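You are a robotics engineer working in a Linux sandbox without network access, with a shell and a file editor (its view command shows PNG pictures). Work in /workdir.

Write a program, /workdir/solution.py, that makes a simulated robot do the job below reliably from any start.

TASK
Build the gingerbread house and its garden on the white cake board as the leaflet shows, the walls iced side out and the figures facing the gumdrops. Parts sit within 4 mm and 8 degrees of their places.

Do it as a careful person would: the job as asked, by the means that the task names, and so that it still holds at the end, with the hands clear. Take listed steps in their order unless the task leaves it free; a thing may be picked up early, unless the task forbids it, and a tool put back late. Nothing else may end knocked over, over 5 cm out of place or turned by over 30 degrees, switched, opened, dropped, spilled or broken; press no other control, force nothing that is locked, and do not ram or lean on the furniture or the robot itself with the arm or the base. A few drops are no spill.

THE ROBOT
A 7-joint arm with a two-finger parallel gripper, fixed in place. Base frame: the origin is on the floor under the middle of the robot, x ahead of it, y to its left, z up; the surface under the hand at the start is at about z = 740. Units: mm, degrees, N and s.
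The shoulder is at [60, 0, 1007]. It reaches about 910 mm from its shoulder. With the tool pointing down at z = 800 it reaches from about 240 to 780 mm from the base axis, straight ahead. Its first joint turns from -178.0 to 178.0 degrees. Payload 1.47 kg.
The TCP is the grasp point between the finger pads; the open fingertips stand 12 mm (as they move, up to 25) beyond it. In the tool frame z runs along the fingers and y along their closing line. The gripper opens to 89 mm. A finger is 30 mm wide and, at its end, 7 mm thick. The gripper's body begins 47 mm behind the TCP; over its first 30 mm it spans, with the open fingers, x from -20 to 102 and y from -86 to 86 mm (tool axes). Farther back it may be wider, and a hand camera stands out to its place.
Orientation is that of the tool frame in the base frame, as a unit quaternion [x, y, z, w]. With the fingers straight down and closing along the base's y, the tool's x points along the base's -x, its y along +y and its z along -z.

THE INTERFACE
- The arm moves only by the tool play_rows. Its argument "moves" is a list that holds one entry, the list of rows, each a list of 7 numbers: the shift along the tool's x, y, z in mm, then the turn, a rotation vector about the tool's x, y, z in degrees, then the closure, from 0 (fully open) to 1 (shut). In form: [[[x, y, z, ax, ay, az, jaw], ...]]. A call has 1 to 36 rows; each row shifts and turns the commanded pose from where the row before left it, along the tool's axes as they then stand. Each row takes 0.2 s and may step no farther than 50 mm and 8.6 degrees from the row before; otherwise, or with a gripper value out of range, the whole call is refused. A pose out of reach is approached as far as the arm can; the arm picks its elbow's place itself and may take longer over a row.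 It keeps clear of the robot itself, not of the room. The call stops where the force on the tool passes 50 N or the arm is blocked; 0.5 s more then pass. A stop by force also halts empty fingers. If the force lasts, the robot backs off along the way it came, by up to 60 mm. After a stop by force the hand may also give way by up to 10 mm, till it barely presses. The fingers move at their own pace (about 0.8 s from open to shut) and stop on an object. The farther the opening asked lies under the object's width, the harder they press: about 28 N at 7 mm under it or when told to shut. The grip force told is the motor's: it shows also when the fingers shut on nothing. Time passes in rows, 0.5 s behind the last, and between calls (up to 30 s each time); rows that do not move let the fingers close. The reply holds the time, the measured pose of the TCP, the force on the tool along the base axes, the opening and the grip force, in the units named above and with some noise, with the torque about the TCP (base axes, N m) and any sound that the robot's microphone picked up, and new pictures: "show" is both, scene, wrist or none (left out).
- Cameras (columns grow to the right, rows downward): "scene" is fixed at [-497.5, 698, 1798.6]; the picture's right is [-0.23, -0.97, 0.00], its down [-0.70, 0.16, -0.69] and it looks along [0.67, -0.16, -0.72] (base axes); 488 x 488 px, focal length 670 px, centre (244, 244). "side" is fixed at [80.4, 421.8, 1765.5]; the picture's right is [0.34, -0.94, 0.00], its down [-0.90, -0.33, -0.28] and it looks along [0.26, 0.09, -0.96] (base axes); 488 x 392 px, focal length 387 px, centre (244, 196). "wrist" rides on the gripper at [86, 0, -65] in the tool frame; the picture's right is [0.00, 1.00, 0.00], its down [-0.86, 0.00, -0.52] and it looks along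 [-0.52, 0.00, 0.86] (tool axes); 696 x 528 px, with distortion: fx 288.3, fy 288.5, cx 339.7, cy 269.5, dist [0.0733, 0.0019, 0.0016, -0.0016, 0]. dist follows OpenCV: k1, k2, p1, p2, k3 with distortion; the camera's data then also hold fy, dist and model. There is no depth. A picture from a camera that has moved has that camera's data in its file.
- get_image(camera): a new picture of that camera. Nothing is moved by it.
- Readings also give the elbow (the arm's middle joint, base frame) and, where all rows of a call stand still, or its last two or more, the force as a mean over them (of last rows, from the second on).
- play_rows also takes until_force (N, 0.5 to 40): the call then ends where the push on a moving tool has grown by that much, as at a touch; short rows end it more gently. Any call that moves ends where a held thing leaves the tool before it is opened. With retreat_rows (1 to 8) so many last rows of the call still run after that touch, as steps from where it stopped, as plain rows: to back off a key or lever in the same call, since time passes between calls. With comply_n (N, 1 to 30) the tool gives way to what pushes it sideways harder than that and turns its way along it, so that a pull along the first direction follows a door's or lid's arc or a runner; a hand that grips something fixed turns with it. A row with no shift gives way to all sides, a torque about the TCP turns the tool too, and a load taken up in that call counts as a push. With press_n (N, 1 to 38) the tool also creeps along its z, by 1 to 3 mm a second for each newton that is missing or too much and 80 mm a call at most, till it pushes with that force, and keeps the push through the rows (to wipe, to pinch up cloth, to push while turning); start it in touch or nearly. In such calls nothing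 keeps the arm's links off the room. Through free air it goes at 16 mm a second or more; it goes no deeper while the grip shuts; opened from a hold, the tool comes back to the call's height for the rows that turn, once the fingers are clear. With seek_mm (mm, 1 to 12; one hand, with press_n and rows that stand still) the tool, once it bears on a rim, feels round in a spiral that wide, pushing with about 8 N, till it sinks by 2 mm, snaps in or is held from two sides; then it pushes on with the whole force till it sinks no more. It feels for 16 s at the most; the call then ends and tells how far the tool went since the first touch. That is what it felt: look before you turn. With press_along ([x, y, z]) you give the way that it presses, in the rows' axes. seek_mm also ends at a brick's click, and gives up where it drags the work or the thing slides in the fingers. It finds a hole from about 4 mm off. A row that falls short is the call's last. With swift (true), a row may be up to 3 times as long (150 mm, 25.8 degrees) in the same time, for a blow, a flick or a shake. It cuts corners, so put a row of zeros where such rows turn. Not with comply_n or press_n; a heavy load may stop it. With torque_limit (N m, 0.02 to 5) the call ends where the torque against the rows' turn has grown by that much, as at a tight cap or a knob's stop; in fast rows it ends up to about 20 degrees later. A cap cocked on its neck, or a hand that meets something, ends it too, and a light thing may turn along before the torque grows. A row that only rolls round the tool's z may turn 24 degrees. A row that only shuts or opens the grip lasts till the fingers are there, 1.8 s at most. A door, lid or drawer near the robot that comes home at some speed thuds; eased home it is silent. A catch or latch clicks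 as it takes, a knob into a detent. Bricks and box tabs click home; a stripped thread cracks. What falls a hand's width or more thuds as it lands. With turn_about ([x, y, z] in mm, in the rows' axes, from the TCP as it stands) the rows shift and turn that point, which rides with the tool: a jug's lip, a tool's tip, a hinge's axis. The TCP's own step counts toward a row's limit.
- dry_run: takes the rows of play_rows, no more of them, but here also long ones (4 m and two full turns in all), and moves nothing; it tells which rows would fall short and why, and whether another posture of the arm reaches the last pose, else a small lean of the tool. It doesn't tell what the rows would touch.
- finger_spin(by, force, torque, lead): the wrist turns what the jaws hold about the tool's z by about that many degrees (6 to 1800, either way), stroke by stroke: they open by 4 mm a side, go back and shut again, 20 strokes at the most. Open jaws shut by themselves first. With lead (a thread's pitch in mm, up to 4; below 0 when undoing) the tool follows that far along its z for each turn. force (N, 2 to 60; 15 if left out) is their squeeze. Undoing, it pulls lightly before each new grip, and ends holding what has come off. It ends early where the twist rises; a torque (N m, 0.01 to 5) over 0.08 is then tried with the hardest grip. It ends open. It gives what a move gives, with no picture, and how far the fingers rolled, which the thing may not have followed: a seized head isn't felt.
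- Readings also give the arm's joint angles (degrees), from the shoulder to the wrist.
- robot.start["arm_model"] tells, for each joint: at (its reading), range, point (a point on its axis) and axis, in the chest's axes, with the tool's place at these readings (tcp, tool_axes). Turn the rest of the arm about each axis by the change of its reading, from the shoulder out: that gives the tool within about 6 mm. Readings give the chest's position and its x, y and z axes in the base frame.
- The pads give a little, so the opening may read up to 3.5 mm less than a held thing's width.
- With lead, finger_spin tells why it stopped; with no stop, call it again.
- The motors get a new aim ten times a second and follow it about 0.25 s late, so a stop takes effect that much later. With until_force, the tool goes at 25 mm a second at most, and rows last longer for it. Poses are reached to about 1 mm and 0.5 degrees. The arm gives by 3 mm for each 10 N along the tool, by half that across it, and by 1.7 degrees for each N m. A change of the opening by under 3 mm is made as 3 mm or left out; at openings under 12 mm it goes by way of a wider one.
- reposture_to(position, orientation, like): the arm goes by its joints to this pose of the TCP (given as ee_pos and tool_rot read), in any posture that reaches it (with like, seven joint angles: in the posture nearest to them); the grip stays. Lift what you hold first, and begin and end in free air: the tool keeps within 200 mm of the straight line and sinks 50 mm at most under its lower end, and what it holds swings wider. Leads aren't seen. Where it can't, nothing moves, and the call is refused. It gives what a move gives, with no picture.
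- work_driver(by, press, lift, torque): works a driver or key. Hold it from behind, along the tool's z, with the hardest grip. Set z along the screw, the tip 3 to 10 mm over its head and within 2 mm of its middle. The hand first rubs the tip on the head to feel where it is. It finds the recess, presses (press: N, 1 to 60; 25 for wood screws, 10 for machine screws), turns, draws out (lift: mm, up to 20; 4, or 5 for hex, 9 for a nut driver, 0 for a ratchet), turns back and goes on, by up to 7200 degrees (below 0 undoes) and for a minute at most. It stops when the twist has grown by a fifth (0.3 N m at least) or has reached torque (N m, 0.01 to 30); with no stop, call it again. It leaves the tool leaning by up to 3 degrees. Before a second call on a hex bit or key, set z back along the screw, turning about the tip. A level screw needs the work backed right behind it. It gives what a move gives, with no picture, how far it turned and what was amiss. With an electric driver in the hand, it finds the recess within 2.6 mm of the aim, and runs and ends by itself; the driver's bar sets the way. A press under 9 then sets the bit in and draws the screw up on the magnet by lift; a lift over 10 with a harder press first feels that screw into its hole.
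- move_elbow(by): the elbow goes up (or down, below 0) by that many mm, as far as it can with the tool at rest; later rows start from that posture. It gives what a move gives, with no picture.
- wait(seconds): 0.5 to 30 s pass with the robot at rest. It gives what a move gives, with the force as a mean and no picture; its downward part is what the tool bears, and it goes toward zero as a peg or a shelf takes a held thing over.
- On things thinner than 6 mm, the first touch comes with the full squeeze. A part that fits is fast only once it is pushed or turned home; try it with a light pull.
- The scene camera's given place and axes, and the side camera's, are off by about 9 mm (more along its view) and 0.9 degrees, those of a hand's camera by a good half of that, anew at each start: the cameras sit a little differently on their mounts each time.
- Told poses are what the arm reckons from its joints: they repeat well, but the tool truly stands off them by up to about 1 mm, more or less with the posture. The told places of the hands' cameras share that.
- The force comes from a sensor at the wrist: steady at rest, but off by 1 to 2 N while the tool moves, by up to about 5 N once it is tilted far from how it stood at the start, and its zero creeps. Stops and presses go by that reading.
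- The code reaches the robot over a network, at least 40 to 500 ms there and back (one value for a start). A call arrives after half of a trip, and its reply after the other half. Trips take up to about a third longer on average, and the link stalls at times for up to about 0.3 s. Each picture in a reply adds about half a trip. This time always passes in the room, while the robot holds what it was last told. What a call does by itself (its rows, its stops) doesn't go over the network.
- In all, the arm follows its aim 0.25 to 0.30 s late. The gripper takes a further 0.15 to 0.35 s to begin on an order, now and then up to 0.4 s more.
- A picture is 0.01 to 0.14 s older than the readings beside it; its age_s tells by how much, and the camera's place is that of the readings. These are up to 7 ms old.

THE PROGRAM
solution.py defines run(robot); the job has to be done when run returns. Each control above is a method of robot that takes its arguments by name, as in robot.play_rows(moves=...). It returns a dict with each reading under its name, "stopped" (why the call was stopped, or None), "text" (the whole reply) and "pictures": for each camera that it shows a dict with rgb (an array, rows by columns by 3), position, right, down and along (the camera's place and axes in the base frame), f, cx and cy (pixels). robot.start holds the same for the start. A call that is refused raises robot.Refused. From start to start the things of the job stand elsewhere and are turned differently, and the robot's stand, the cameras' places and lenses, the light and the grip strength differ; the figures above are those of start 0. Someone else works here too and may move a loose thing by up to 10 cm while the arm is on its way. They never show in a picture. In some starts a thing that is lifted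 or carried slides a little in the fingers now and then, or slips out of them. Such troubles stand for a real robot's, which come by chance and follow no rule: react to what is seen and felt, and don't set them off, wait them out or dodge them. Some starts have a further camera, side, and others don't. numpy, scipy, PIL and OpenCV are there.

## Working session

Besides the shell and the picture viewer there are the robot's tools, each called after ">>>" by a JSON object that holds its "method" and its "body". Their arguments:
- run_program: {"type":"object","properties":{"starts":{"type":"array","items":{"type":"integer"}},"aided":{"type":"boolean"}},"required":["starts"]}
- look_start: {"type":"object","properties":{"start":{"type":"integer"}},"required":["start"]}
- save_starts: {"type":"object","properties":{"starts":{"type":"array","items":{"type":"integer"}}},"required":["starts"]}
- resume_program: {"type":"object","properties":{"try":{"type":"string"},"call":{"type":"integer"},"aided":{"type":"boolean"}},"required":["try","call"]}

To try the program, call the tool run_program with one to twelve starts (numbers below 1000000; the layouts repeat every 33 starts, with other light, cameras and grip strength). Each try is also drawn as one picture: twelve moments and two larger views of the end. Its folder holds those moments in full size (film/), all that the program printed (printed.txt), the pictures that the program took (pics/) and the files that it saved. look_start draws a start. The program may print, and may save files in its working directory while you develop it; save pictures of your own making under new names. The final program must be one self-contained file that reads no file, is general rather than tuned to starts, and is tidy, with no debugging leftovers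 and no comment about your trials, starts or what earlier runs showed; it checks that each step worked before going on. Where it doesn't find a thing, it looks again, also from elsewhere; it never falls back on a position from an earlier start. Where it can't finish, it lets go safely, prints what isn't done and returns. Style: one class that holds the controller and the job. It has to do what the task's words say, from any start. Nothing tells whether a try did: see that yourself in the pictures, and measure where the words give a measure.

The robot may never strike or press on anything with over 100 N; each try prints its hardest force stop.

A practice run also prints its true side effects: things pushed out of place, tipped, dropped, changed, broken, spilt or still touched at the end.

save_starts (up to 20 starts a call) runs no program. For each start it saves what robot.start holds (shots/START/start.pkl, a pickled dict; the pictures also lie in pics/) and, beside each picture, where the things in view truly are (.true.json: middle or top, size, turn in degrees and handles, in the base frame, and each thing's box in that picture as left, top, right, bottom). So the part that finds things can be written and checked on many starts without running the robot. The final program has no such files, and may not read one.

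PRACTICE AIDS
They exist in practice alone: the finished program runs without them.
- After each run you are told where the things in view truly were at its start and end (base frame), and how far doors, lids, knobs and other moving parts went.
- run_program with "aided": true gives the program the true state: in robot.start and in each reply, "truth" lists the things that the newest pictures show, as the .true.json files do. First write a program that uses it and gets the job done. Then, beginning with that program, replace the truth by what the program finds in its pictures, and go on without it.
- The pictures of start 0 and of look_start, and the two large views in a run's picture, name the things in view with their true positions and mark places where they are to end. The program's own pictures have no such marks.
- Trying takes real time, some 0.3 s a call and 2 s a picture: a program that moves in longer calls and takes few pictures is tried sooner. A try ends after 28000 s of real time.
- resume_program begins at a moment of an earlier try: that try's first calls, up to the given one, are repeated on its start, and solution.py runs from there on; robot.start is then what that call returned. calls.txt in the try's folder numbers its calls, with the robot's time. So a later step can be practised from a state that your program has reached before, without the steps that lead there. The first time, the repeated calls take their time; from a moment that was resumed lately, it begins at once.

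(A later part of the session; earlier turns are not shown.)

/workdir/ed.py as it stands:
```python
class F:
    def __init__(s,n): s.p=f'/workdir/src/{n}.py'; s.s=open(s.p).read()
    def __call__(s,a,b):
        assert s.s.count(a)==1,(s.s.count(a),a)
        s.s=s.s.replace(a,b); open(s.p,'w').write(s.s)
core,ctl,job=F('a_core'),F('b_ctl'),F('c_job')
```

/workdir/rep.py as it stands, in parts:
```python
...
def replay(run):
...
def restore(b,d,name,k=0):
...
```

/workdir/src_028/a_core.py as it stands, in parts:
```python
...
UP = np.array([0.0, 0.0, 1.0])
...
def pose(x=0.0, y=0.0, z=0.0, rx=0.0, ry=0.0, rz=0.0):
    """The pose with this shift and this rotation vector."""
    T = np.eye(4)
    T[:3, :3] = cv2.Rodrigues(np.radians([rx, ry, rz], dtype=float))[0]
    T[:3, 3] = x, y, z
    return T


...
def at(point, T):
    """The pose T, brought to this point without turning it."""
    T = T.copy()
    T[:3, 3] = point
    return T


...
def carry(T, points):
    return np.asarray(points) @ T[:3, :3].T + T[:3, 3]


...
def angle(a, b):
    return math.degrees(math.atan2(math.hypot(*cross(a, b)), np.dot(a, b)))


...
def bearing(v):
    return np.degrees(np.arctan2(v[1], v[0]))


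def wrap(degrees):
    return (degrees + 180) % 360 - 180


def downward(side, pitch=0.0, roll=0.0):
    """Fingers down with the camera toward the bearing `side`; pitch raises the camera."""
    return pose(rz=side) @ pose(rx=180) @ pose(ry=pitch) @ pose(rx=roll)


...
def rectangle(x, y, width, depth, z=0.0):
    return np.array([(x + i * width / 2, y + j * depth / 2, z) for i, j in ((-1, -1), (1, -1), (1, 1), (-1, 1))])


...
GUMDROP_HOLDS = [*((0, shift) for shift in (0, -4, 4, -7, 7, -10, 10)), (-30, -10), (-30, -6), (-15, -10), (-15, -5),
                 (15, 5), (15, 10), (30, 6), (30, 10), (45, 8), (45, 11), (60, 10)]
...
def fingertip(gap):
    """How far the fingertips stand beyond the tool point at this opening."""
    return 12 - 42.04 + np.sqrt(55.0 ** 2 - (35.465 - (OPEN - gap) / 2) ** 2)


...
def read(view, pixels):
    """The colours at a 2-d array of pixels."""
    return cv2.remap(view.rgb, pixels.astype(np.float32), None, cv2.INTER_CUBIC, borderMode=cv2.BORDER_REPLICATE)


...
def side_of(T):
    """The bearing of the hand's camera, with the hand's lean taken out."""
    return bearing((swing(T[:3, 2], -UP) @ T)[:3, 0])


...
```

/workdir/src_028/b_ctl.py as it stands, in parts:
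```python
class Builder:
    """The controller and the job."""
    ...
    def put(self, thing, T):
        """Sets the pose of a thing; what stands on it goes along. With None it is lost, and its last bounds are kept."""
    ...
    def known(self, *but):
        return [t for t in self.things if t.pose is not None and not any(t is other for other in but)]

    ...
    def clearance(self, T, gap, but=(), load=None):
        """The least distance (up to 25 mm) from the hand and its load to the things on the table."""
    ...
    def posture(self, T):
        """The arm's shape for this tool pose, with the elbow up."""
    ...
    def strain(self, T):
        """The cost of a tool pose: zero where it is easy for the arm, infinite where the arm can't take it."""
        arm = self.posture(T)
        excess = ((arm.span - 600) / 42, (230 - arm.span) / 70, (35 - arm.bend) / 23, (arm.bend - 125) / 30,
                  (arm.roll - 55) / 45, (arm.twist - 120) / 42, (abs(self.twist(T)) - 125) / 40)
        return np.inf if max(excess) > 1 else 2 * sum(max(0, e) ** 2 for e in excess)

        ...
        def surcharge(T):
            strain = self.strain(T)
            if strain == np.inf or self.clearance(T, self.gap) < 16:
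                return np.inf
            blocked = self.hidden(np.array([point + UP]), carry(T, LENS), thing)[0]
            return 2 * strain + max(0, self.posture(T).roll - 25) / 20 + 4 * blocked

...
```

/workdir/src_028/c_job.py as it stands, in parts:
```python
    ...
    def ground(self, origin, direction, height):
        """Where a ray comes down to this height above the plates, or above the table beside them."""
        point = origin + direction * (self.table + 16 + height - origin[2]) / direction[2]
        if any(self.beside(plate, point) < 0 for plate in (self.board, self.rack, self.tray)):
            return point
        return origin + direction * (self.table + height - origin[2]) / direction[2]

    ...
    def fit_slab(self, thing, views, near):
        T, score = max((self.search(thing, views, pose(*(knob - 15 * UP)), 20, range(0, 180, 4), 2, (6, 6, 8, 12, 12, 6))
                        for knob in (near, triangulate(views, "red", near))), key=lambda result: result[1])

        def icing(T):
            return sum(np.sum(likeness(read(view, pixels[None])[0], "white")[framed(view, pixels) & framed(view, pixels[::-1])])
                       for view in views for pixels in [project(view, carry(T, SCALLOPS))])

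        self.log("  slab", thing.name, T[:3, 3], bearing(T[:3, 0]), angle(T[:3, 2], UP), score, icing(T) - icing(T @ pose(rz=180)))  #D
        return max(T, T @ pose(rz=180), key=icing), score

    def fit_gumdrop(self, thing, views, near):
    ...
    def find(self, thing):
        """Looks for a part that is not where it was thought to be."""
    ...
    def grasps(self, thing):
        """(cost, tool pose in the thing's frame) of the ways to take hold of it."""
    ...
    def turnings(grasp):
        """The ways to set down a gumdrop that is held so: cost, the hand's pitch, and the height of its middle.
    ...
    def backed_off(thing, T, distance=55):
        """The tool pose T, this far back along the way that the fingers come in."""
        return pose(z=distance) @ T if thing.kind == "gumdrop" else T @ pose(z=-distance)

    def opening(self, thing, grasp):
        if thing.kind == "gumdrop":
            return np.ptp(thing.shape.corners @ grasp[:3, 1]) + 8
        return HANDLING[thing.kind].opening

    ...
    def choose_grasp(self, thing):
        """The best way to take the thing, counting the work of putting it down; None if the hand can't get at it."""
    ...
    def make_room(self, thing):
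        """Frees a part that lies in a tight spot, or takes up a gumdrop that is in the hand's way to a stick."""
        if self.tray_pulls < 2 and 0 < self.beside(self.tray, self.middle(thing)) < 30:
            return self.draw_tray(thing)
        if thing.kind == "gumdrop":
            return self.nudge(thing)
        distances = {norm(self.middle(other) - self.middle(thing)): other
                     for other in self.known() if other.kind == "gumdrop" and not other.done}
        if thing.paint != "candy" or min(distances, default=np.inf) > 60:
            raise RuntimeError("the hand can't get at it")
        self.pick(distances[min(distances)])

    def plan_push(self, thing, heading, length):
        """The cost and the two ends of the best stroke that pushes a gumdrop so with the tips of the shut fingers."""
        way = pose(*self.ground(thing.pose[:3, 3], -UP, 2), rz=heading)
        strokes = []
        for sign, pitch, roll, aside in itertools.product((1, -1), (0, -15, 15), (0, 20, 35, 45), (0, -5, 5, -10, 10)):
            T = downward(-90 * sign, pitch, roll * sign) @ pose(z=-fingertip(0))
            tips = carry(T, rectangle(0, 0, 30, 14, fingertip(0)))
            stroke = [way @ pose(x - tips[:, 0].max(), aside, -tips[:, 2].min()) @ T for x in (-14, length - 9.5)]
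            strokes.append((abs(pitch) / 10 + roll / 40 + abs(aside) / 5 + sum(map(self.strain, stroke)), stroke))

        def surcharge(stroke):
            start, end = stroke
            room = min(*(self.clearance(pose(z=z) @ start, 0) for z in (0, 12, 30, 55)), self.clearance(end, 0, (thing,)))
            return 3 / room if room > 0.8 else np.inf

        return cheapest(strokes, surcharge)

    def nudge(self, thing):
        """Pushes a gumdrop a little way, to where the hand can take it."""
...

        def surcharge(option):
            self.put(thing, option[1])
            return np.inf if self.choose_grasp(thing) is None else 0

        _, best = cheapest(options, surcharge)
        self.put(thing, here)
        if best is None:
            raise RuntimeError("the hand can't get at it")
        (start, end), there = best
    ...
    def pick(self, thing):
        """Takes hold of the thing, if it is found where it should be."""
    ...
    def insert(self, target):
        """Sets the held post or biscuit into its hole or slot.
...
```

View /workdir/runs/028_start53/film.png

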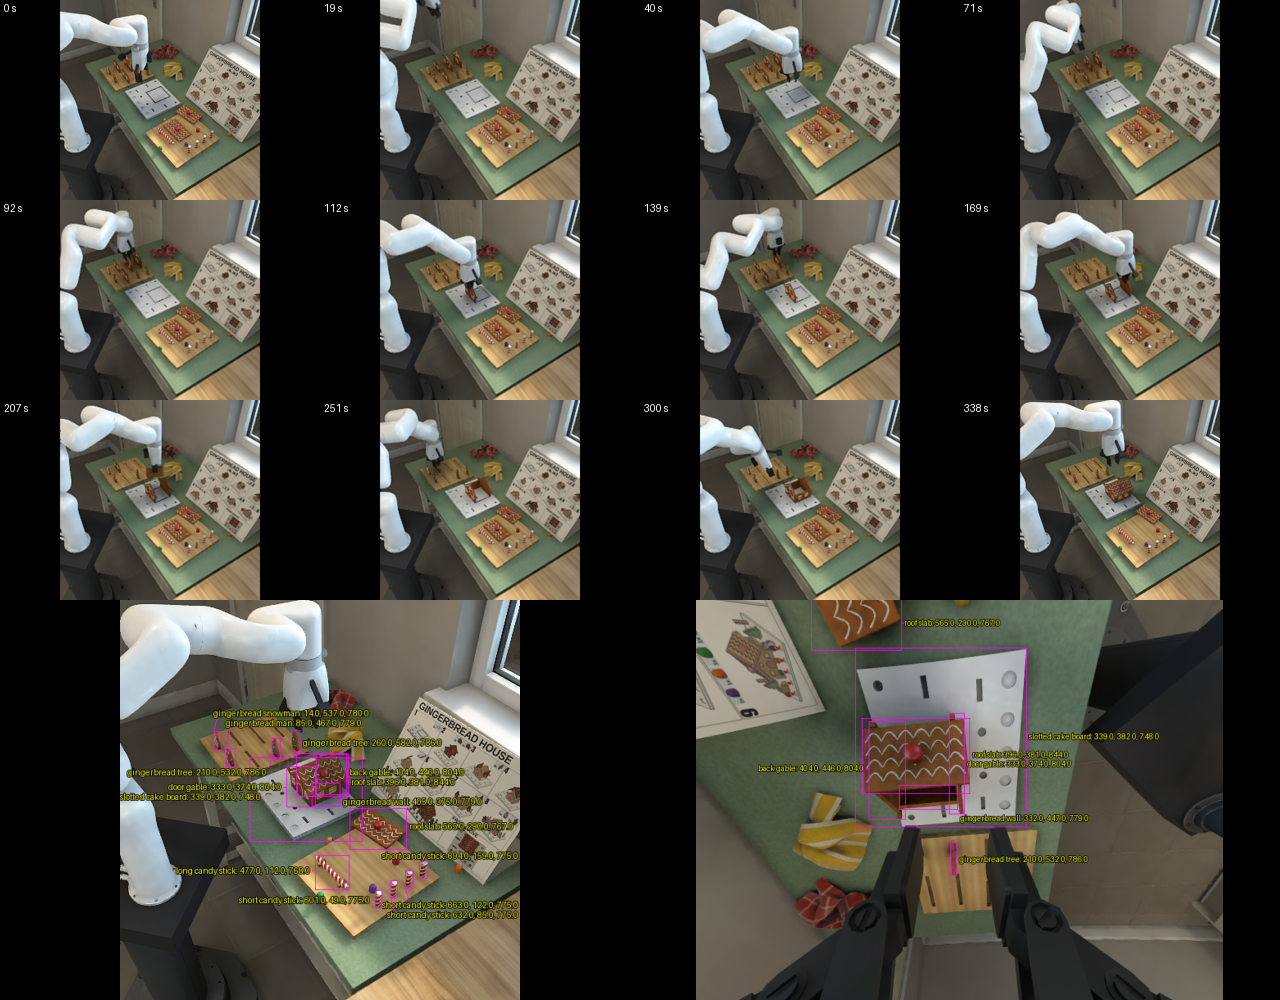

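```bash
cd /workdir && cat rep.py; cat t38.py; grep -E "slab|spots|stand|leaflet" runs/028_start53/log.txt | head -30 | cut -c1-220
```

```text
"""offline replay helpers"""
import sys,json,glob
exec(''.join(open(f'src/{n}.py').read() for n in ('a_core','b_ctl','c_job','z_debug') if glob.glob(f'src/{n}.py')))
import dev
def replay(run):
    run=glob.glob(f'runs/{run}*')[0]; d=pickle.load(open(run+'/dump.pkl','rb'))
    st=pickle.load(open('shots/0/start.pkl','rb')); b=Builder(Record(start=st)); b.lens_error=d['lens_error']; b.gains=d['gains']
    P=sorted(glob.glob(run+'/pics/*_wrist.png')); meta={v['number']:v for f in d['fits'] for v in f['views'] if v['camera']=='wrist'}
    def view(k):
        p=json.load(open(P[k].replace('.png','.json'))); p['rgb']=cv2.imread(P[k])[...,::-1]
        v=b.view('wrist',p); v.number=k
        if k in meta: v.pose,v.tool,v.gap=meta[k]['pose'],meta[k]['tool'],meta[k]['gap']
        else: v.tool=v.told@inv(pose(86,0,-65,ry=-31.3)@pose(rz=90)); v.gap=88
        return v
    for t in b.things: b.put(t,d['things'].get(t.name))
    if b.board.pose is not None: b.table=b.floor=b.board.pose[2,3]-16
    return b,d,view
def restore(b,d,name,k=0):
    st=[s for s in d['kept'] if s['what'][0]==name][k]
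    for t in b.things: t.on=None
    for t,(T,on,done) in zip(b.things,st['things']): b.put(t,None if T is None else np.array(T))
    for t,(T,on,done) in zip(b.things,st['things']): t.on=on and getattr(b,on); t.done=done
    b.aim=np.array(st['aim']); b.gap=st['gap']; b.shoulder=np.array(st['shoulder']); b.table=b.floor=st['table']
    b.reply=dict(b.reply); b.reply['joint angles']=[0,0,0,0,0,0,-wrap(side_of(b.aim)-bearing(b.aim[:3,3]-b.shoulder))]
    return [t for t in b.things if t.name==name][0]
exec(open('rep.py').read())
Builder.log=lambda s,*a: print(*a)
b,d,view=replay('026_start58'); t=restore(b,d,'green gumdrop',1)
b.put(b.leaflet,b.leaflet.pose@pose(-8.1,-.9,-1.1))
def mv(T,**k):
    b.tool=b.aim=T; return True
b.travel=b.move=mv
t0=time.process_time(); b.nudge(t); print(time.process_time()-t0)
print(carry(inv(b.leaflet.pose),t.pose[:3,3])); b.choose_grasp(t)
b,d,view=replay('026_start59'); t=restore(b,d,'ridge stick');t0=time.process_time(); b.choose_grasp(t); print(time.process_time()-t0)
[3 11s] leaflet [293.76 191.01 -16.59] 4.03 0.98
[12 42s]   stand leaflet [ 1.05 -6.41  0.66] 0.89 0.9
[12 42s]   stand rack [ 2.47 -8.12 -0.73] 0.92 0.97
[12 42s]   stand tray [ 1.53 -6.82  0.02] 0.79 0.8
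[17 60s]   spots right roof slab [(1.5, array([283., -21.,  15.])), (1.37, array([346.,  63.,  15.])), (1.13, array([225.,  95.,  15.]))]
[17 60s]   slab right roof slab [524.96 168.02 755.27] 139.7 0.99 0.95 -637.65
[17 60s]   spots left roof slab [(1.37, array([346.,  63.,  15.])), (1.13, array([225.,  95.,  15.]))]
[17 60s]   slab left roof slab [633.47 166.97 747.3 ] 49.64 1.56 0.85 -302.98
[17 60s]   spots red gumdrop [(1.16, array([226.,  96.,  10.]))]
[17 60s]   spots yellow gumdrop [(1.5, array([189., -34.,  -6.])), (0.04, array([-218.,  294.,   -6.])), (0.03, array([-193.,  236.,   -6.])), (0.02, array([-80., 246.,  -6.]))]
[17 60s]   spots green gumdrop [(1.76, array([ 333., -153.,   10.]))]
[17 60s]   spots orange gumdrop [(0.88, array([437., 185.,  -6.])), (0.55, array([204.,  84.,  10.])), (0.51, array([260., 143.,  -6.])), (0.3, array([184.,  50.,  -6.]))]
[17 60s]   spots purple gumdrop [(1.72, array([382., -37.,  10.]))]
[131 303s] == right roof slab 0
[131 303s]   grasp right roof slab 1.41 side 4.68 tilt 0.99 span 423.69 room 8.39 [ 0.   -0.   33.42] 
[133 309s]   measure right roof slab [524.92 167.59 755.64] [ 0.25 -0.35  0.36] [ 0.16 -0.13  0.08] 0.83 (0.824897826860587, 126)
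[138 317s]   place right roof slab board side 89.92 tilt 40.0 room 17.58 lean 40.0 834.2
[146 336s]   tight right roof slab [-0.33 -0.42  0.  ] [0.14 0.14 0.16] 0.93 loose 0.92
[146 336s]   CHECK right roof slab [-0.33 -0.42  0.  ] [0.14 0.14 0.16] 0.93
[146 336s] == left roof slab 0
[146 336s] == left roof slab 1
[146 336s] == left roof slab 2
[146 336s] == left roof slab 3
[146 336s] == left roof slab 4
[146 336s] == left roof slab 5
[146 336s] == left roof slab 6
[146 336s] == left roof slab 7
```

```bash
cd /workdir && sed -n '108,130p;185,205p;310,375p' runs/028_start91/log.txt | cut -c1-200
```

```text
[124 350s]   measure left roof slab [637.43 256.37 756.17] [ 0.18 -0.77  0.23] [0.05 0.36 0.11] 0.92 (0.8907260843458102, 160)
[126 355s]   down [ 0.44 -0.1   0.1 ] None [0.0, -0.1, -0.3]
[128 358s]   grip 19.2 21.8 6.0
[129 360s]   lifted 5.9 [-0.1, 0.1, -1.0]
[129 360s]   place left roof slab board side 90.06 tilt 40.0 room 17.92 lean 40.0 834.96
[130 362s] LOST stopped in row 5: the held thing left the tool; the commanded pose is now the measured one ['stopped in row 5: the held thing left the tool; the commanded pose is now the measured one'
[130 362s] ERROR it slipped out of the fingers ['  File "solution.py", line 649, in route', '  File "solution.py", line 615, in move', '  File "solution.py", line 599, in play']
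[130 362s] == left roof slab 1
[130 362s] FIND left roof slab
[131 364s]   spots left roof slab [(0.67, array([248.,  75.,  15.]))]
[133 370s]   slab left roof slab [638.28 260.07 756.08] 135.11 0.33 0.96 -446.32
[133 370s]   grasp left roof slab 1.49 side 120.11 tilt 0.33 span 557.16 room 8.79 [-0.   -0.   33.42] 
[135 378s]   measure left roof slab [638.28 259.86 756.16] [ 0.14 -0.15  0.08] [0.05 0.19 0.05] 0.91 (0.9848827123224486, 182)
[137 383s]   down [ 0.22 -0.14 -0.12] None [-0.2, 0.2, -0.3]
[139 386s]   grip 19.2 21.8 5.9
[140 388s] LOST stopped in row 4: the held thing left the tool; the commanded pose is now the measured one ['stopped in row 4: the held thing left the tool; the commanded pose is now the measured one'
[140 388s] ERROR it slipped out of the fingers ['  File "solution.py", line 1381, in lift', '  File "solution.py", line 615, in move', '  File "solution.py", line 599, in play']
[140 388s] == left roof slab 2
[140 388s] FIND left roof slab
[141 390s]   spots left roof slab [(0.67, array([247.,  75.,  15.]))]
[143 395s]   slab left roof slab [637.49 260.05 755.97] 137.45 0.23 0.96 -445.56
[143 395s]   grasp left roof slab 31.45 side 122.46 tilt 0.23 span 556.88 room 8.71 [-0.   -0.   33.42] 
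[145 403s]   measure left roof slab [637.83 260.1  756.23] [0.22 0.26 0.26] [0.28 0.36 0.08] 0.87 (0.8922079220727591, 181)
[207 567s]   lifted 6.3 [-0.3, -0.1, -0.3]
[207 567s]   place back right post board side 135.0 tilt 0.4 room 4.81 lean 0.0 745.89
[208 569s] LOST stopped in row 6: the held thing left the tool; the commanded pose is now the measured one ['stopped in row 6: the held thing left the tool; the commanded pose is now the measured one'
[208 569s] ERROR it slipped out of the fingers ['  File "solution.py", line 649, in route', '  File "solution.py", line 615, in move', '  File "solution.py", line 599, in play']
[208 569s] == back right post 1
[208 569s] FIND back right post
[209 572s]   spots back right post []
[210 574s]   spots back right post [(0.11, array([364.,   4.,   6.]))]
[212 580s]   stick [(array([331.,   9.,  30.]), 0.87), (array([311.,   2.,  10.]), 0.48)]
[212 580s]   grasp back right post 1.56 side 74.97 tilt 0.22 span 537.58 room 24.19 [ 0.   -0.   56.88] 
[214 588s]   measure back right post [650.2  154.78 755.47] [ 0.07 -0.01 -0.26] [ 0.01 -0.12 -0.  ] 0.91 False
[216 593s]   down [0.18 0.31 0.15] None [0.0, -0.2, -0.3]
[218 596s]   grip 9.7 12.2 3.8
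[220 599s]   grip 9.2 12.2 5.7
[221 601s]   lifted 6.1 [0.1, -0.2, -0.4]
[223 608s]   squared [-0.6   0.61 -0.23] [110.  64.   0.]
[224 610s]   place back right post board side 30.0 tilt 0.05 room 8.98 lean 0.0 745.89
[225 612s]   hold 0.53 [-0.07 -0.02 -0.07] [-0.01 -0.02 -0.  ] loose 0.33 [-0.08 -0.11 -1.05] [ 0.05 -1.16  0.  ] 6.1
[225 612s]   refresh board [ 0.2  -0.23  0.31] [-0. -0.  0.] 0.97
[234 626s]   peck [0. 0.] [-0.18 -0.11] 4.94 free [0.0, -0.4, -0.4]
[235 629s]   seated [ 0.07 -0.07 -0.24] STOP [-0.2, 0.2, 0.3]
[360 942s]   lifted 6.0 [0.2, -0.4, -0.8]
[360 942s]   place red gumdrop board side 90.0 tilt 0.88 room 2.96 lean 0.0 762.58
[361 946s] LOST stopped in row 12: the held thing left the tool; the commanded pose is now the measured one ['stopped in row 12: the held thing left the tool; the commanded pose is now the measured on
[361 946s] ERROR it slipped out of the fingers ['  File "solution.py", line 649, in route', '  File "solution.py", line 615, in move', '  File "solution.py", line 599, in play']
[361 946s] == red gumdrop 1
[361 946s] FIND red gumdrop
[362 948s]   spots red gumdrop [(0.6, array([183., -72.,  10.]))]
[364 955s]   gumdrop red gumdrop [183.48 -72.2    9.72] axis [0. 0. 1.] 0.89 next 0.64
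[366 961s]   gumdrop red gumdrop [183.35 -72.36   9.24] axis [-0.01 -0.    1.  ] 0.91 next 0.56
[366 961s]   refresh tray [-0.16 -0.2  -0.17] [ 0. -0.  0.] 0.97
[366 961s]   grasp red gumdrop 2.52 side 135.0 tilt 0.0 span 397.77 room 3.75 [ 0.    0.   18.96] 0.5
[367 966s]   measure red gumdrop [488.21 201.31 765.17] [ 0.03  0.1  -0.16] [ 0.3  -0.13 -0.  ] 0.92 (0.9538303547531275, 44)
[369 971s]   down [-0.31  0.09 -0.27] None [-0.1, -0.1, -0.5]
[371 974s]   grip 16.2 18.2 6.4
[372 976s]   lifted 5.7 [0.1, -0.3, -0.9]
[372 976s]   place red gumdrop board side 90.0 tilt 0.37 room 1.56 lean 0.0 763.24
[373 980s]   hold 0.21 [0.1  0.03 0.11] [-0.    0.01 -0.  ] loose 0.7 [ 0.78 -0.13  0.85] [ 0.01  0.08 -0.  ] 5.7
[373 980s] SLID
[373 980s]   refresh board [0.05 0.17 0.13] [-0.   -0.   -0.04] 0.91
[374 981s]   hold 0.77 [-0.07 -0.   -0.06] [-0.   -0.01 -0.  ] loose 0.78 [-0.21 -0.02  0.02] [ 0.   -0.16 -0.  ] 5.2
[374 981s]   refresh board [-0.    0.06 -0.01] [-0.    0.   -0.02] 0.9
[377 987s]   laid [-0.37  0.   -0.34] None [-0.1, 0.1, -1.0]
[380 994s]   refresh board [ 0.02 -0.16 -0.28] [-0.   -0.04  0.06] 0.92
[380 994s]   tight red gumdrop [-0.38 -0.86 -1.08] [-0.19 -0.29 -0.  ] 0.87 loose 0.87
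[380 994s]   CHECK red gumdrop [-0.38 -0.86 -1.08] [-0.19 -0.29 -0.  ] 0.87
[380 994s] == yellow gumdrop 0
[382 1002s]   gumdrop yellow gumdrop [154.02  28.93  -5.44] axis [0.12 0.03 0.99] 0.74 next 0.58
[382 1002s]   refresh board [ 0.01 -0.28 -0.02] [-0.    0.01 -0.01] 0.95
[382 1002s]   refresh tray [-0.04  0.45  0.48] [-0.   -0.04 -0.04] 0.97
[382 1002s]   PULL [ 14.14 -14.14   0.  ]
[386 1015s]   pulled [ 13.86 -13.56  -0.47] 6.3 [-0.3, 1.1, -0.8]
[392 1028s]   refresh tray [-0.77  0.43 -0.24] [-0.02 -0.    0.42] 0.99
[392 1028s]   spots yellow gumdrop [(1.73, array([154.,  29.,  -6.])), (0.24, array([-91., 163.,  -6.]))]
[392 1028s]   spots green gumdrop [(0.64, array([379., 171.,  -6.]))]
[392 1028s]   spots orange gumdrop [(2.08, array([ 361., -109.,   10.]))]
[392 1028s]   spots purple gumdrop [(1.24, array([ 153., -146.,   -6.]))]
[392 1028s] == yellow gumdrop 1
[394 1037s]   gumdrop yellow gumdrop [154.03  29.22  -6.61] axis [0.01 0.02 1.  ] 0.89 next 0.64
[394 1037s]   refresh board [0.03 0.29 0.03] [-0.01  0.   -0.  ] 0.96
[394 1037s]   refresh tray [ 0.09 -0.06 -0.06] [-0.01 -0.03 -0.03] 0.98
[394 1037s]   grasp yellow gumdrop 3.09 side 0.37 tilt 0.0 span 485.95 room 6.05 [ 0.   -0.   21.46] 0.03
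[395 1044s]   measure yellow gumdrop [539.2  293.62 749.5 ] [0.06 0.02 0.18] [-0.75 -1.5   0.  ] 0.89 (0.960789483080863, 44)
[397 1049s]   down [-0.19  0.22 -0.14] None [-0.2, -0.4, -1.1]
[399 1052s]   grip 16.2 18.2 4.6
[400 1053s]   lifted 5.5 [-0.2, 0.0, -1.2]
[400 1053s]   place yellow gumdrop board side 105.0 tilt 0.63 room 3.28 lean 0.0 762.42
[401 1060s]   hold 0.0 [ 0.  0. -0.] [ 0. -0. -0.] loose 0.82 [ 0.91 -0.15  1.93] [ 0.02 -0.06 -0.  ] 4.8
[401 1060s] SLID
[401 1060s]   refresh board [-0.03  0.16  0.21] [-0.   -0.   -0.02] 0.91
[402 1061s]   hold 0.8 [-0.09 -0.07 -0.06] [ 0.01 -0.02 -0.  ] loose 0.8 [-0.32 -0.08  0.14] [ 0.01 -0.07 -0.  ] 4.9
[402 1061s]   refresh board [ 0.05 -0.12 -0.06] [-0.   -0.   -0.04] 0.91
[406 1069s]   laid [-0.16 -0.27 -0.32] None [-0.6, -0.1, -1.0]
[409 1076s]   refresh board [ 0.01 -0.09  0.02] [ 0.   -0.01  0.07] 0.93
[409 1076s]   tight yellow gumdrop [ 0.06 -0.47 -0.83] [ 0.23 -0.23  0.  ] 0.86 loose 0.87
[409 1076s]   CHECK yellow gumdrop [ 0.06 -0.47 -0.83] [ 0.23 -0.23  0.  ] 0.86
[409 1076s] == green gumdrop 0
[411 1085s]   gumdrop green gumdrop [379.35 170.34  -6.98] axis [-0.24 -0.97 -0.04] 0.91 next 0.64
[411 1085s]   grasp green gumdrop 34.28 side 90.36 tilt 45.0 span 610.5 room 1.13 [-8.   -0.   21.46] 22.9
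[411 1085s]   NUDGE [31.48 31.45 -0.  ] 24.81 0.29 0.84
[414 1106s]   nudged [44.4   0.03  0.15] None
[415 1109s] == green gumdrop 1
[417 1116s]   gumdrop green gumdrop [400.43 202.31  -7.14] axis [-0.33 -0.94 -0.03] 0.9 next 0.68
[417 1116s] ERROR the hand can't get at it ['  File "solution.py", line 1304, in measure', '  File "solution.py", line 1204, in make_room', '  File "solution.py", line 1247, in nudge']
[417 1116s] == green gumdrop 2
[419 1129s]   gumdrop green gumdrop [400.55 202.46  -7.04] axis [-0.34 -0.94 -0.07] 0.89 next 0.56
[419 1129s] ERROR the hand can't get at it ['  File "solution.py", line 1304, in measure', '  File "solution.py", line 1204, in make_room', '  File "solution.py", line 1247, in nudge']
```

```bash
cd /workdir && cat show.py | head -30; ls runs/028_start91/pics | sed -n '150,175p' | tr '\n' ' '; cat > t42.py <<'E'
exec(open('rep.py').read())
Builder.log=lambda s,*a: print(*a)
b,d,view=replay('028_start91')
for k in (0,1):
    t=restore(b,d,'green gumdrop',k)
    print('gum in leaflet', carry(inv(b.leaflet.pose),t.pose[:3,3]), 'base', t.pose[:3,3], 'r', norm(t.pose[:2,3]-b.shoulder[:2]))
    print('tray corners in leaflet', carry(inv(b.leaflet.pose)@b.tray.pose, rectangle(0,0,250,270)))
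    print('shoulder in leaflet', carry(inv(b.leaflet.pose), b.shoulder))
print([ (f['call'], [v['number'] for v in f['views']]) for f in d['fits'] if f['name']=='green gumdrop'][::22])
E
python t42.py
```

```text
"""show.py run name-filter [max] : draws the fits"""
import sys,pickle,glob,cv2,numpy as np
run=glob.glob(f'runs/{sys.argv[1]}*')[0]; d=pickle.load(open(run+'/dump.pkl','rb'))
flt=sys.argv[2].split(','); lo,hi=(map(int,sys.argv[3].split('-')) if len(sys.argv)>3 else (0,1e9)); S=int(sys.argv[4]) if len(sys.argv)>4 else 400
tiles=[]
for f in d['fits']:
    if not any(k in f['name'] for k in flt) or not lo<=f['call']<=hi: continue
    for v in f['views']:
        im=cv2.imread(sorted(glob.glob(f"{run}/pics/*_{v['camera']}.png"))[v['number']])
        if im is None: print('no',v['number']); continue
        m=v['model']; m=m[(m[:,0]>0)&(m[:,1]>0)&(m[:,0]<im.shape[1])&(m[:,1]<im.shape[0])]
        c=(m.min(0)+m.max(0))/2; h=max((m.max(0)-m.min(0)).max()/2*1.15,30); k=S/2/h
        M=np.array([[k,0,S/2-k*c[0]],[0,k,S/2-k*c[1]]]); t=cv2.warpAffine(im,M,(S,S),flags=cv2.INTER_CUBIC); t=(255*(t/255.)**.75).astype('u1')
        for pts,col in ((m,(255,255,0)),(v['pixels'],(255,0,255))):
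            for p in (pts-c)*k+S/2: cv2.circle(t,(int(p[0]*8),int(p[1]*8)),6,col,-1,cv2.LINE_AA,3)
        cv2.putText(t,f"{f['name']} c{f['call']} v{v['number']} {f['score']:.2f}",(3,14),0,.5,(0,255,255)); tiles.append(t)
print(len(tiles)); n=1600//S; tiles=tiles[:n*n]; tiles+=[tiles[0]*0]*(-len(tiles)%n)
cv2.imwrite('v/a.png',np.vstack([np.hstack(tiles[i:i+n]) for i in range(0,len(tiles),n)]))
251_wrist.png 252_wrist.json 252_wrist.png 253_wrist.json 253_wrist.png 254_wrist.json 254_wrist.png 255_wrist.json 255_wrist.png 257_wrist.json 257_wrist.png 258_wrist.json 258_wrist.png 269_wrist.json 269_wrist.png 282_wrist.json 282_wrist.png 283_wrist.json 283_wrist.png 284_wrist.json 284_wrist.png 285_wrist.json 285_wrist.png 292_wrist.json 292_wrist.png 300_wrist.json gum in leaflet [224.56  11.76   9.53] base [798.78 234.6  749.97] r 775.0703160857677
tray corners in leaflet [[  19.8  -308.     15.51]
 [ 269.73 -313.95   15.51]
 [ 276.16  -44.03   15.51]
 [  26.23  -38.08   15.51]]
shoulder in leaflet [-153.   -665.13  266.46]
gum in leaflet [253.7   38.85   8.59] base [838.56 234.36 749.03] r 813.011497615805
tray corners in leaflet [[  19.8  -308.     15.51]
 [ 269.73 -313.95   15.51]
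 [ 276.16  -44.03   15.51]
 [  26.23  -38.08   15.51]]
shoulder in leaflet [-153.   -665.13  266.46]
[(411, [139, 140]), (417, [141, 142]), (419, [143, 144]), (422, [145, 146]), (424, [147, 148]), (427, [149, 150]), (429, [151, 152]), (466, [169, 170]), (468, [171, 172]), (471, [173, 174]), (473, [175, 176]), (476, [177, 178]), (478, [179, 180]), (483, [183, 184]), (488, [187, 188]), (490, [189, 190]), (493, [191, 192]), (495, [193, 194]), (498, [195, 196]), (503, [199, 200]), (505, [201, 202])]
```

```bash
cd /workdir && python - <<'E'
import cv2,glob,numpy as np
P=sorted(glob.glob('runs/028_start91/pics/*_wrist.png'))
cv2.imwrite('v/a.png',np.vstack([np.hstack([cv2.imread(P[k]) for k in r]) for r in ((139,140),(141,142))]))
E
```

```text
(no output)
```

View /workdir/v/a.png

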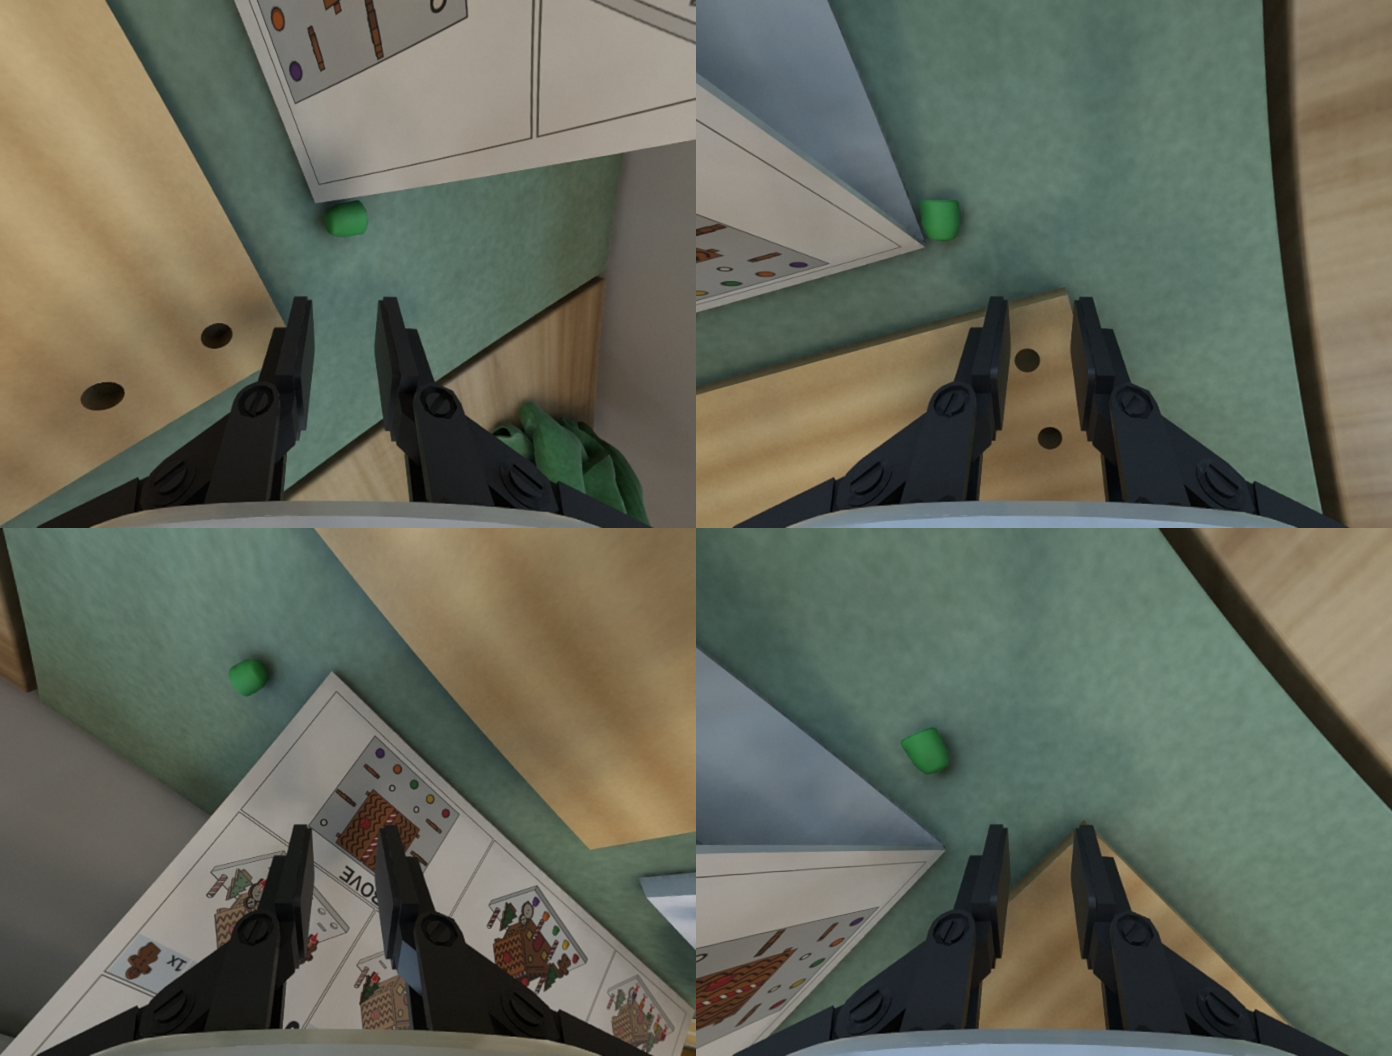

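```bash
cd /workdir && cat > t43.py <<'E'
exec(open('rep.py').read())
Builder.log=lambda s,*a: None
b,d,view=replay('028_start91')
t=restore(b,d,'green gumdrop',2)
here=t.pose.copy(); L=b.leaflet.pose
print(carry(inv(L),here[:3,3]), L[:3,:3].T@here[:3,2])
rows=[]
for c,g in b.grasps(t):
    T=here@g; s=b.strain(T)
    if s<np.inf and b.turnings(g)[0].min()<np.inf:
        rooms=[b.clearance(b.backed_off(t,T,dd),b.opening(t,g),(t,)) for dd in (0,14,32,55)]
        rows.append((min(rooms[0],rooms[1]),np.round(rooms,1),round(s,1),round(b.strain(b.backed_off(t,T)),1),round(side_of(inv(L)@T)),round(angle(T[:3,2],-UP)),inv(g)[:3,3].round(),round(b.posture(T).span),round(b.turnings(g)[0].min())))
for r in sorted(rows,key=lambda r:-r[0])[:12]: print(r[1:])
for y in range(60,-30,-15):
    print(y,end=': ')
    for x in range(225,300,10):
        b.put(t,at(carry(L,(x,y,9.5)),here)); g=b.choose_grasp(t)
        print('  . ' if g is None else '%4.1f'%b.clearance(t.pose@g,b.opening(t,g),(t,)),end=' ',flush=True)
    print()
E
time python t43.py
```

```text
[246.57  42.7    8.49] [-0.36 -0.93 -0.04]
(array([-0.4,  1.1,  3.4,  5.6]), 1.1, 0.8, 103, 45, array([-8., -0., 21.]), 631, 44)
(array([-0.9,  0.3,  2.7,  5.1]), 1.2, 0.8, 103, 45, array([-11.,  -0.,  21.]), 632, 44)
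(array([-1.7,  0.2,  2.2,  5.2]), 1.2, 0.8, 103, 45, array([-8., -0., 19.]), 632, 44)
(array([-2.3, -0.3,  1.7,  4.7]), 1.2, 0.9, 103, 45, array([-11.,  -0.,  19.]), 633, 44)
(array([-3.2,  4.1,  6. ,  7.7]), 1.2, 0.7, 103, 60, array([-10.,  -0.,  21.]), 621, 44)
(array([-4.4,  2.8,  4.6,  7.2]), 1.2, 0.8, 103, 60, array([-10.,  -0.,  19.]), 622, 44)
(array([-4.4, -1.7,  1.3,  5.4]), 2.2, 1.8, 89, 60, array([-10.,  -0.,  19.]), 602, 44)
(array([-5.2, -2.3,  0.9,  4.2]), 0.6, 0.3, 89, 45, array([-8., -0., 21.]), 610, 44)
(array([-5.4, -2.3,  0.9,  4.3]), 0.6, 0.3, 89, 45, array([-11.,  -0.,  21.]), 611, 44)
(array([-5.4, -2.3,  0.8,  4.3]), 0.6, 0.4, 88, 45, array([-8., -0., 21.]), 609, 44)
(array([-5.4, -2.3,  0.8,  4.3]), 0.6, 0.4, 88, 45, array([-11.,  -0.,  21.]), 610, 44)
(array([-5.5, -3.6, -0.5,  4.1]), 0.6, 0.4, 89, 45, array([-8., -0., 19.]), 611, 44)
60:   .    .    .    .   2.0  1.4  2.0  2.0 
45:   .    .    .   4.2  4.2  2.1  2.0  2.0 
30:   .    .    .   2.4  1.7  2.1  2.1  2.0 
15:   .    .   2.0  3.2  4.1  4.1  4.1  2.0 
0:  1.6  1.9  3.9  4.1  4.1  4.1  2.0  2.0 
-15:  2.3  3.6  3.9  3.9  4.1  4.1  2.0  2.0 
real	0m17.345s
user	0m17.289s
sys	0m0.064s
```

```bash
cd /workdir && python - <<'E'
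from ed import *
job('''        for sign, pitch, roll, aside in itertools.product((1, -1), (0, -15, 15), (0, 20, 35, 45), (0, -5, 5, -10, 10)):
            T = downward(-90 * sign, pitch, roll * sign) @ pose(z=-fingertip(0))
            tips = carry(T, rectangle(0, 0, 30, 14, fingertip(0)))
            stroke = [way @ pose(x - tips[:, 0].max(), aside, -tips[:, 2].min()) @ T for x in (-14, length - 9.5)]
            strokes.append((abs(pitch) / 10 + roll / 40 + abs(aside) / 5 + sum(map(self.strain, stroke)), stroke))
''','''        for sign, (pitch, shift), roll in itertools.product((1, -1), GUMDROP_HOLDS, (0, 20, 35, 45)):
            T = downward(-90 * sign, pitch, roll * sign) @ pose(shift, 0, 5 - fingertip(0))
            tips = carry(T, rectangle(0, 0, 30, 14, fingertip(0)))
            stroke = [way @ pose(x - tips[:, 0].max(), 0, -tips[:, 2].min()) @ T for x in (-14, length - 9.5)]
            strokes.append((abs(pitch) / 15 + roll / 40 + abs(shift) / 5 + sum(map(self.strain, stroke)), stroke))
''')
job('''        def surcharge(option):
            self.put(thing, option[1])
            return np.inf if self.choose_grasp(thing) is None else 0
''','''        def surcharge(option):
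            # It may not get all the way, so the hand should be able to take it a little short of there as well.
            for share, cost in ((1, np.inf), (0.75, 2)):
                self.put(thing, here + share * (option[1] - here))
                if self.choose_grasp(thing) is None:
                    return cost
            return 0
''')
job('''        if thing.paint != "candy" or min(distances, default=np.inf) > 60:
            raise RuntimeError("the hand can't get at it")
        self.pick(distances[min(distances)])
''','''        if thing.paint == "candy" and min(distances, default=np.inf) < 60:
            return self.pick(distances[min(distances)])
        self.trouble = "the hand can't get at it"
        self.find(thing)
''')
job('''"""Frees a part that lies in a tight spot, or takes up a gumdrop that is in the hand's way to a stick."""''',
    '''"""Frees a part that lies in a tight spot, or takes up a gumdrop that is in the way, or else looks again."""''')
job('''        self.log("  slab", thing.name''','''        sunk = self.ground(T[:3, 3], -UP, 0)[2] - T[2, 3] > 5
        self.log("  slab", thing.name''')
job('''        return max(T, T @ pose(rz=180), key=icing), score
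''','''        return max(T, T @ pose(rz=180), key=icing), 0.0 if sunk else score
''')
E
cat > t44.py <<'E'
exec(open('rep.py').read())
Builder.log=lambda s,*a: print(*a) if 'NUDGE' in a[0] else None
b,d,view=replay('028_start91')
def mv(T,**k):
    b.tool=b.aim=T; return True
b.travel=b.move=mv
for k in (0,2):
    t=restore(b,d,'green gumdrop',k)
    if k==0: b.put(t,[f['T'] for f in d['fits'] if f['name']=='green gumdrop' and f['call']==411][-1])
    print(carry(inv(b.leaflet.pose),t.pose[:3,3]))
    t0=time.process_time(); b.nudge(t); print(time.process_time()-t0, carry(inv(b.leaflet.pose),t.pose[:3,3]))
b,d,view=replay('028_start92'); b.travel=b.move=mv
print([s['what'] for s in d['kept']][-10:])
E
python t44.py; sed -n 320,345p runs/028_start92/log.txt | cut -c1-170; grep -h "  slab" runs/02[68]*/log.txt | awk '{print $9,$10,$(NF-1)}' | sort | awk 'NR<5 || NR>62' | head -20
```

```text
[224.56  11.44   8.59]
[370 944s]   laid [-0.36  0.33 -0.43] None [-0.2, -1.4, -0.3]
[373 951s]   refresh board [-0.09 -0.03 -0.14] [0.01 0.01 0.04] 0.85
[373 951s]   tight green gumdrop [-0.6   0.27 -0.81] [ 0.34  0.29 -0.  ] 0.83 loose 0.87
[373 951s]   CHECK green gumdrop [-0.6   0.27 -0.81] [ 0.34  0.29 -0.  ] 0.83
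[373 951s] == orange gumdrop 0
[375 961s]   gumdrop orange gumdrop [382.07 172.01  -6.91] axis [ 0.07 -1.   -0.06] 0.88 next 0.56
[375 961s]   grasp orange gumdrop 30.27 side 105.0 tilt 60.0 span 611.71 room 1.9 [-10.    -0.    21.46] 20.13
[375 961s]   NUDGE [44.5  -0.06  0.  ] 15.0 1.1 1.74
[378 976s]   nudged [ 3.3  -4.03  0.52] stopped in row 4: the force on the tool changed by as much as was asked; the commanded pose now lies on the row's line, as far alo
[379 978s] == orange gumdrop 1
[381 984s]   gumdrop orange gumdrop [385.36 172.12  -6.93] axis [ 0.13 -0.99 -0.06] 0.91 next 0.64
[381 984s]   grasp orange gumdrop 29.16 side 97.83 tilt 60.0 span 603.5 room 1.84 [-10.    -0.    21.46] 19.58
[381 984s]   NUDGE [43.   11.46  0.  ] 24.81 0.77 1.74
[384 1001s]   nudged [ 38.4  -22.37   0.02] None
[385 1003s] == orange gumdrop 2
[387 1009s]   gumdrop orange gumdrop [425.62 176.41  -6.87] axis [ 0.07 -1.   -0.03] 0.84 next 0.56
[387 1009s]   grasp orange gumdrop 28.3 side 93.76 tilt 45.0 span 603.87 room 2.91 [-11.     0.    21.46] 21.86
[388 1012s]   measure orange gumdrop [835.76 135.87 748.76] [0.02 0.03 0.02] [ 0.11 -0.19 -0.  ] 0.88 (0.9649513907904964, 46)
[390 1017s]   down [-0.46 -0.32 -0.3 ] None [0.3, -0.7, -0.6]
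[392 1019s]   grip 16.2 18.2 5.2
[393 1021s]   lifted 5.1 [0.2, -0.9, -0.5]
[393 1021s]   place orange gumdrop tray side 90.0 tilt 20.0 room 1.55 lean 26.87 770.33
[394 1025s]   hold 0.69 [ 0.26 -0.    0.29] [-0.    0.07  0.  ] loose 0.82 [-0.18 -0.01  0.8 ] [-0.    0.65  0.01] 4.8
[394 1025s]   refresh tray [-0.12  0.02 -0.25] [-0.    0.   -0.05] 0.94
[397 1031s]   laid [ 0.3   0.48 -0.69] None [-0.3, -1.4, 0.0]
[399 1034s] == orange gumdrop 3
-107.17 755.55] 0.93
-112.66 755.82] 0.85
-124.13 755.42] 0.91
-125.31 756.21] 0.87Traceback (most recent call last):
  File "/workdir/t44.py", line 11, in <module>
    t0=time.process_time(); b.nudge(t); print(time.process_time()-t0, carry(inv(b.leaflet.pose),t.pose[:3,3]))
                            ~~~~~~~^^^
  File "<string>", line 1253, in nudge
RuntimeError: the hand can't get at it
```

```bash
cd /workdir && python - <<'E'
from ed import *
job('''        for sign, (pitch, shift), roll in itertools.product((1, -1), GUMDROP_HOLDS, (0, 20, 35, 45)):
            T = downward(-90 * sign, pitch, roll * sign) @ pose(shift, 0, 5 - fingertip(0))
            tips = carry(T, rectangle(0, 0, 30, 14, fingertip(0)))
            stroke = [way @ pose(x - tips[:, 0].max(), 0, -tips[:, 2].min()) @ T for x in (-14, length - 9.5)]
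            strokes.append((abs(pitch) / 15 + roll / 40 + abs(shift) / 5 + sum(map(self.strain, stroke)), stroke))
''','''        for sign, pitch, roll in itertools.product((1, -1), range(-30, 46, 15), (0, 20, 35, 45)):
            T = downward(-90 * sign, pitch, roll * sign) @ pose(pitch / 4, 0, 5 - fingertip(0))
            tips = carry(T, rectangle(0, 0, 30, 14, fingertip(0)))
            stroke = [way @ pose(x - tips[:, 0].max(), 0, -tips[:, 2].min()) @ T for x in (-14, length - 9.5)]
            cost = abs(pitch) / 20 + abs(roll - 25) / 20 + sum(map(self.strain, stroke))
            strokes += [(cost + abs(aside) / 4, [pose(*(aside * way[:3, 1])) @ T for T in stroke])
                        for aside in (0, -4, 4, -8, 8) if abs(aside) + abs(pitch) / 5 < 14]
''')
E
cat >> t44.py <<'E'
for k in (0,1):
    t=restore(b,d,'orange gumdrop',k)
    b.put(t,[f['T'] for f in d['fits'] if f['name']=='orange gumdrop' and f['call']==(375,381)[k]][-1])
    print(carry(inv(b.leaflet.pose),t.pose[:3,3]))
    t0=time.process_time(); b.nudge(t); print(time.process_time()-t0, carry(inv(b.leaflet.pose),t.pose[:3,3]))
E
python t44.py
```

```text
[224.56  11.44   8.59]Traceback (most recent call last):
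  File "/workdir/t44.py", line 11, in <module>
    t0=time.process_time(); b.nudge(t); print(time.process_time()-t0, carry(inv(b.leaflet.pose),t.pose[:3,3]))
                            ~~~~~~~^^^
  File "<string>", line 1255, in nudge
RuntimeError: the hand can't get at it
```

```bash
cd /workdir && cat > t45.py <<'E'
exec(open('rep.py').read())
Builder.log=lambda s,*a: print(*a) if 'NUDGE' in a[0] else None
b,d,view=replay('028_start91')
t=restore(b,d,'green gumdrop',0)
b.put(t,[f['T'] for f in d['fits'] if f['name']=='green gumdrop' and f['call']==411][-1])
L=b.leaflet.pose; print(bearing(L[:3,0]))
here=t.pose
hulls = [faces for other in b.known(t) for faces in other.hulls]
for heading in range(0,360,15):
    track = np.insert(here[:3, 3] + np.outer(np.linspace(8, 40, 4), pose(rz=heading)[:3, 0]), 3, 1, axis=1)
    room = np.min([(track @ faces.T).max(axis=1) for faces in hulls], axis=0)
    if room.min()<7: continue
    way = pose(*b.ground(t.pose[:3, 3], -UP, 2), rz=heading); res=[]
    for sign, pitch, roll, aside in itertools.product((1, -1), range(-30, 61, 15), (0,10, 20, 35, 45), (0,-4,4,-8,8,-12,12)):
        T = downward(-90 * sign, pitch, roll * sign) @ pose(pitch / 4, 0, 5 - fingertip(0))
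        tips = carry(T, rectangle(0, 0, 30, 14, fingertip(0)))
        s,e = [way @ pose(x - tips[:, 0].max(), aside, -tips[:, 2].min()) @ T for x in (-14, 22 - 9.5)]
        st=b.strain(s)+b.strain(e)
        if st<np.inf:
            res.append((round(min(*(b.clearance(pose(z=z) @ s, 0) for z in (0, 12, 30, 55)), b.clearance(e, 0, (t,))),1),sign,pitch,roll,aside,round(st,1)))
    print(heading, round(wrap(heading-bearing(L[:3,0]))), sorted(res)[::-1][:4])
E
time python t45.py
```

```text
-43.24548986883958
0 43 [(1.7, 1, 15, 35, -12, 1.8), (1.3, -1, 45, 20, -12, 0.4), (1.3, -1, 45, 10, -12, 1.3), (1.2, -1, 45, 20, -8, 0.4)]
15 58 [(2.0, 1, 0, 20, -12, 0.4), (1.7, 1, 15, 35, -8, 2.8), (1.7, 1, 15, 35, -12, 2.8), (1.7, 1, 15, 20, -12, 0.6)]
30 73 [(2.0, 1, 0, 20, -8, 0.5), (2.0, 1, 0, 20, -12, 0.6), (2.0, -1, 0, 20, -8, 0.5), (2.0, -1, 0, 20, -12, 0.6)]
45 88 [(2.0, 1, 0, 20, -4, 1.0), (2.0, 1, 0, 20, -12, 1.4), (2.0, -1, 0, 20, -4, 1.3), (2.0, -1, 0, 20, -8, 1.4)]
210 -107 []
225 -92 []
240 -77 [(-28.0, 1, -30, 0, -12, 1.8), (-28.0, -1, 30, 0, -12, 1.8), (-28.8, 1, -30, 0, -8, 2.0), (-28.8, -1, 30, 0, -8, 2.0)]
255 -62 [(-21.3, 1, -30, 0, -12, 0.8), (-21.3, -1, 30, 0, -12, 0.2), (-21.5, -1, 45, 0, -12, 0.9), (-22.0, 1, -30, 0, -8, 0.9)]
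270 -47 [(-17.1, -1, 30, 0, -12, 1.3), (-17.5, 1, -30, 0, -12, 4.9), (-17.6, 1, -30, 0, -8, 4.9), (-18.0, 1, -15, 0, -12, 8.3)]
285 -32 [(-14.8, -1, 30, 0, -12, 2.7), (-15.5, -1, 30, 0, -8, 2.5), (-16.1, -1, 30, 0, -4, 2.3), (-16.3, -1, 15, 0, -12, 1.4)]
300 -17 [(-13.6, -1, 30, 0, -12, 2.1), (-14.5, -1, 30, 10, -12, 3.3), (-14.6, -1, 30, 0, -8, 2.0), (-14.9, -1, 45, 35, -12, 2.9)]
315 -2 [(-10.8, -1, 45, 0, -12, 2.8), (-12.7, 1, -15, 0, -12, 5.2), (-12.9, 1, -30, 10, -12, 6.7), (-12.9, -1, 30, 10, -12, 3.4)]
330 13 [(-4.4, -1, 60, 0, -12, 2.3), (-4.8, -1, 60, 0, -8, 2.2), (-5.2, -1, 45, 10, -12, 2.7), (-5.6, -1, 45, 0, -12, 0.2)]
345 28 [(-0.0, -1, 45, 20, -12, 2.6), (-1.6, -1, 45, 10, -12, 0.2), (-2.9, -1, 45, 0, -12, 1.1), (-3.0, 1, -30, 20, -12, 2.4)]
real	0m10.581s
user	0m10.591s
sys	0m0.056s
```

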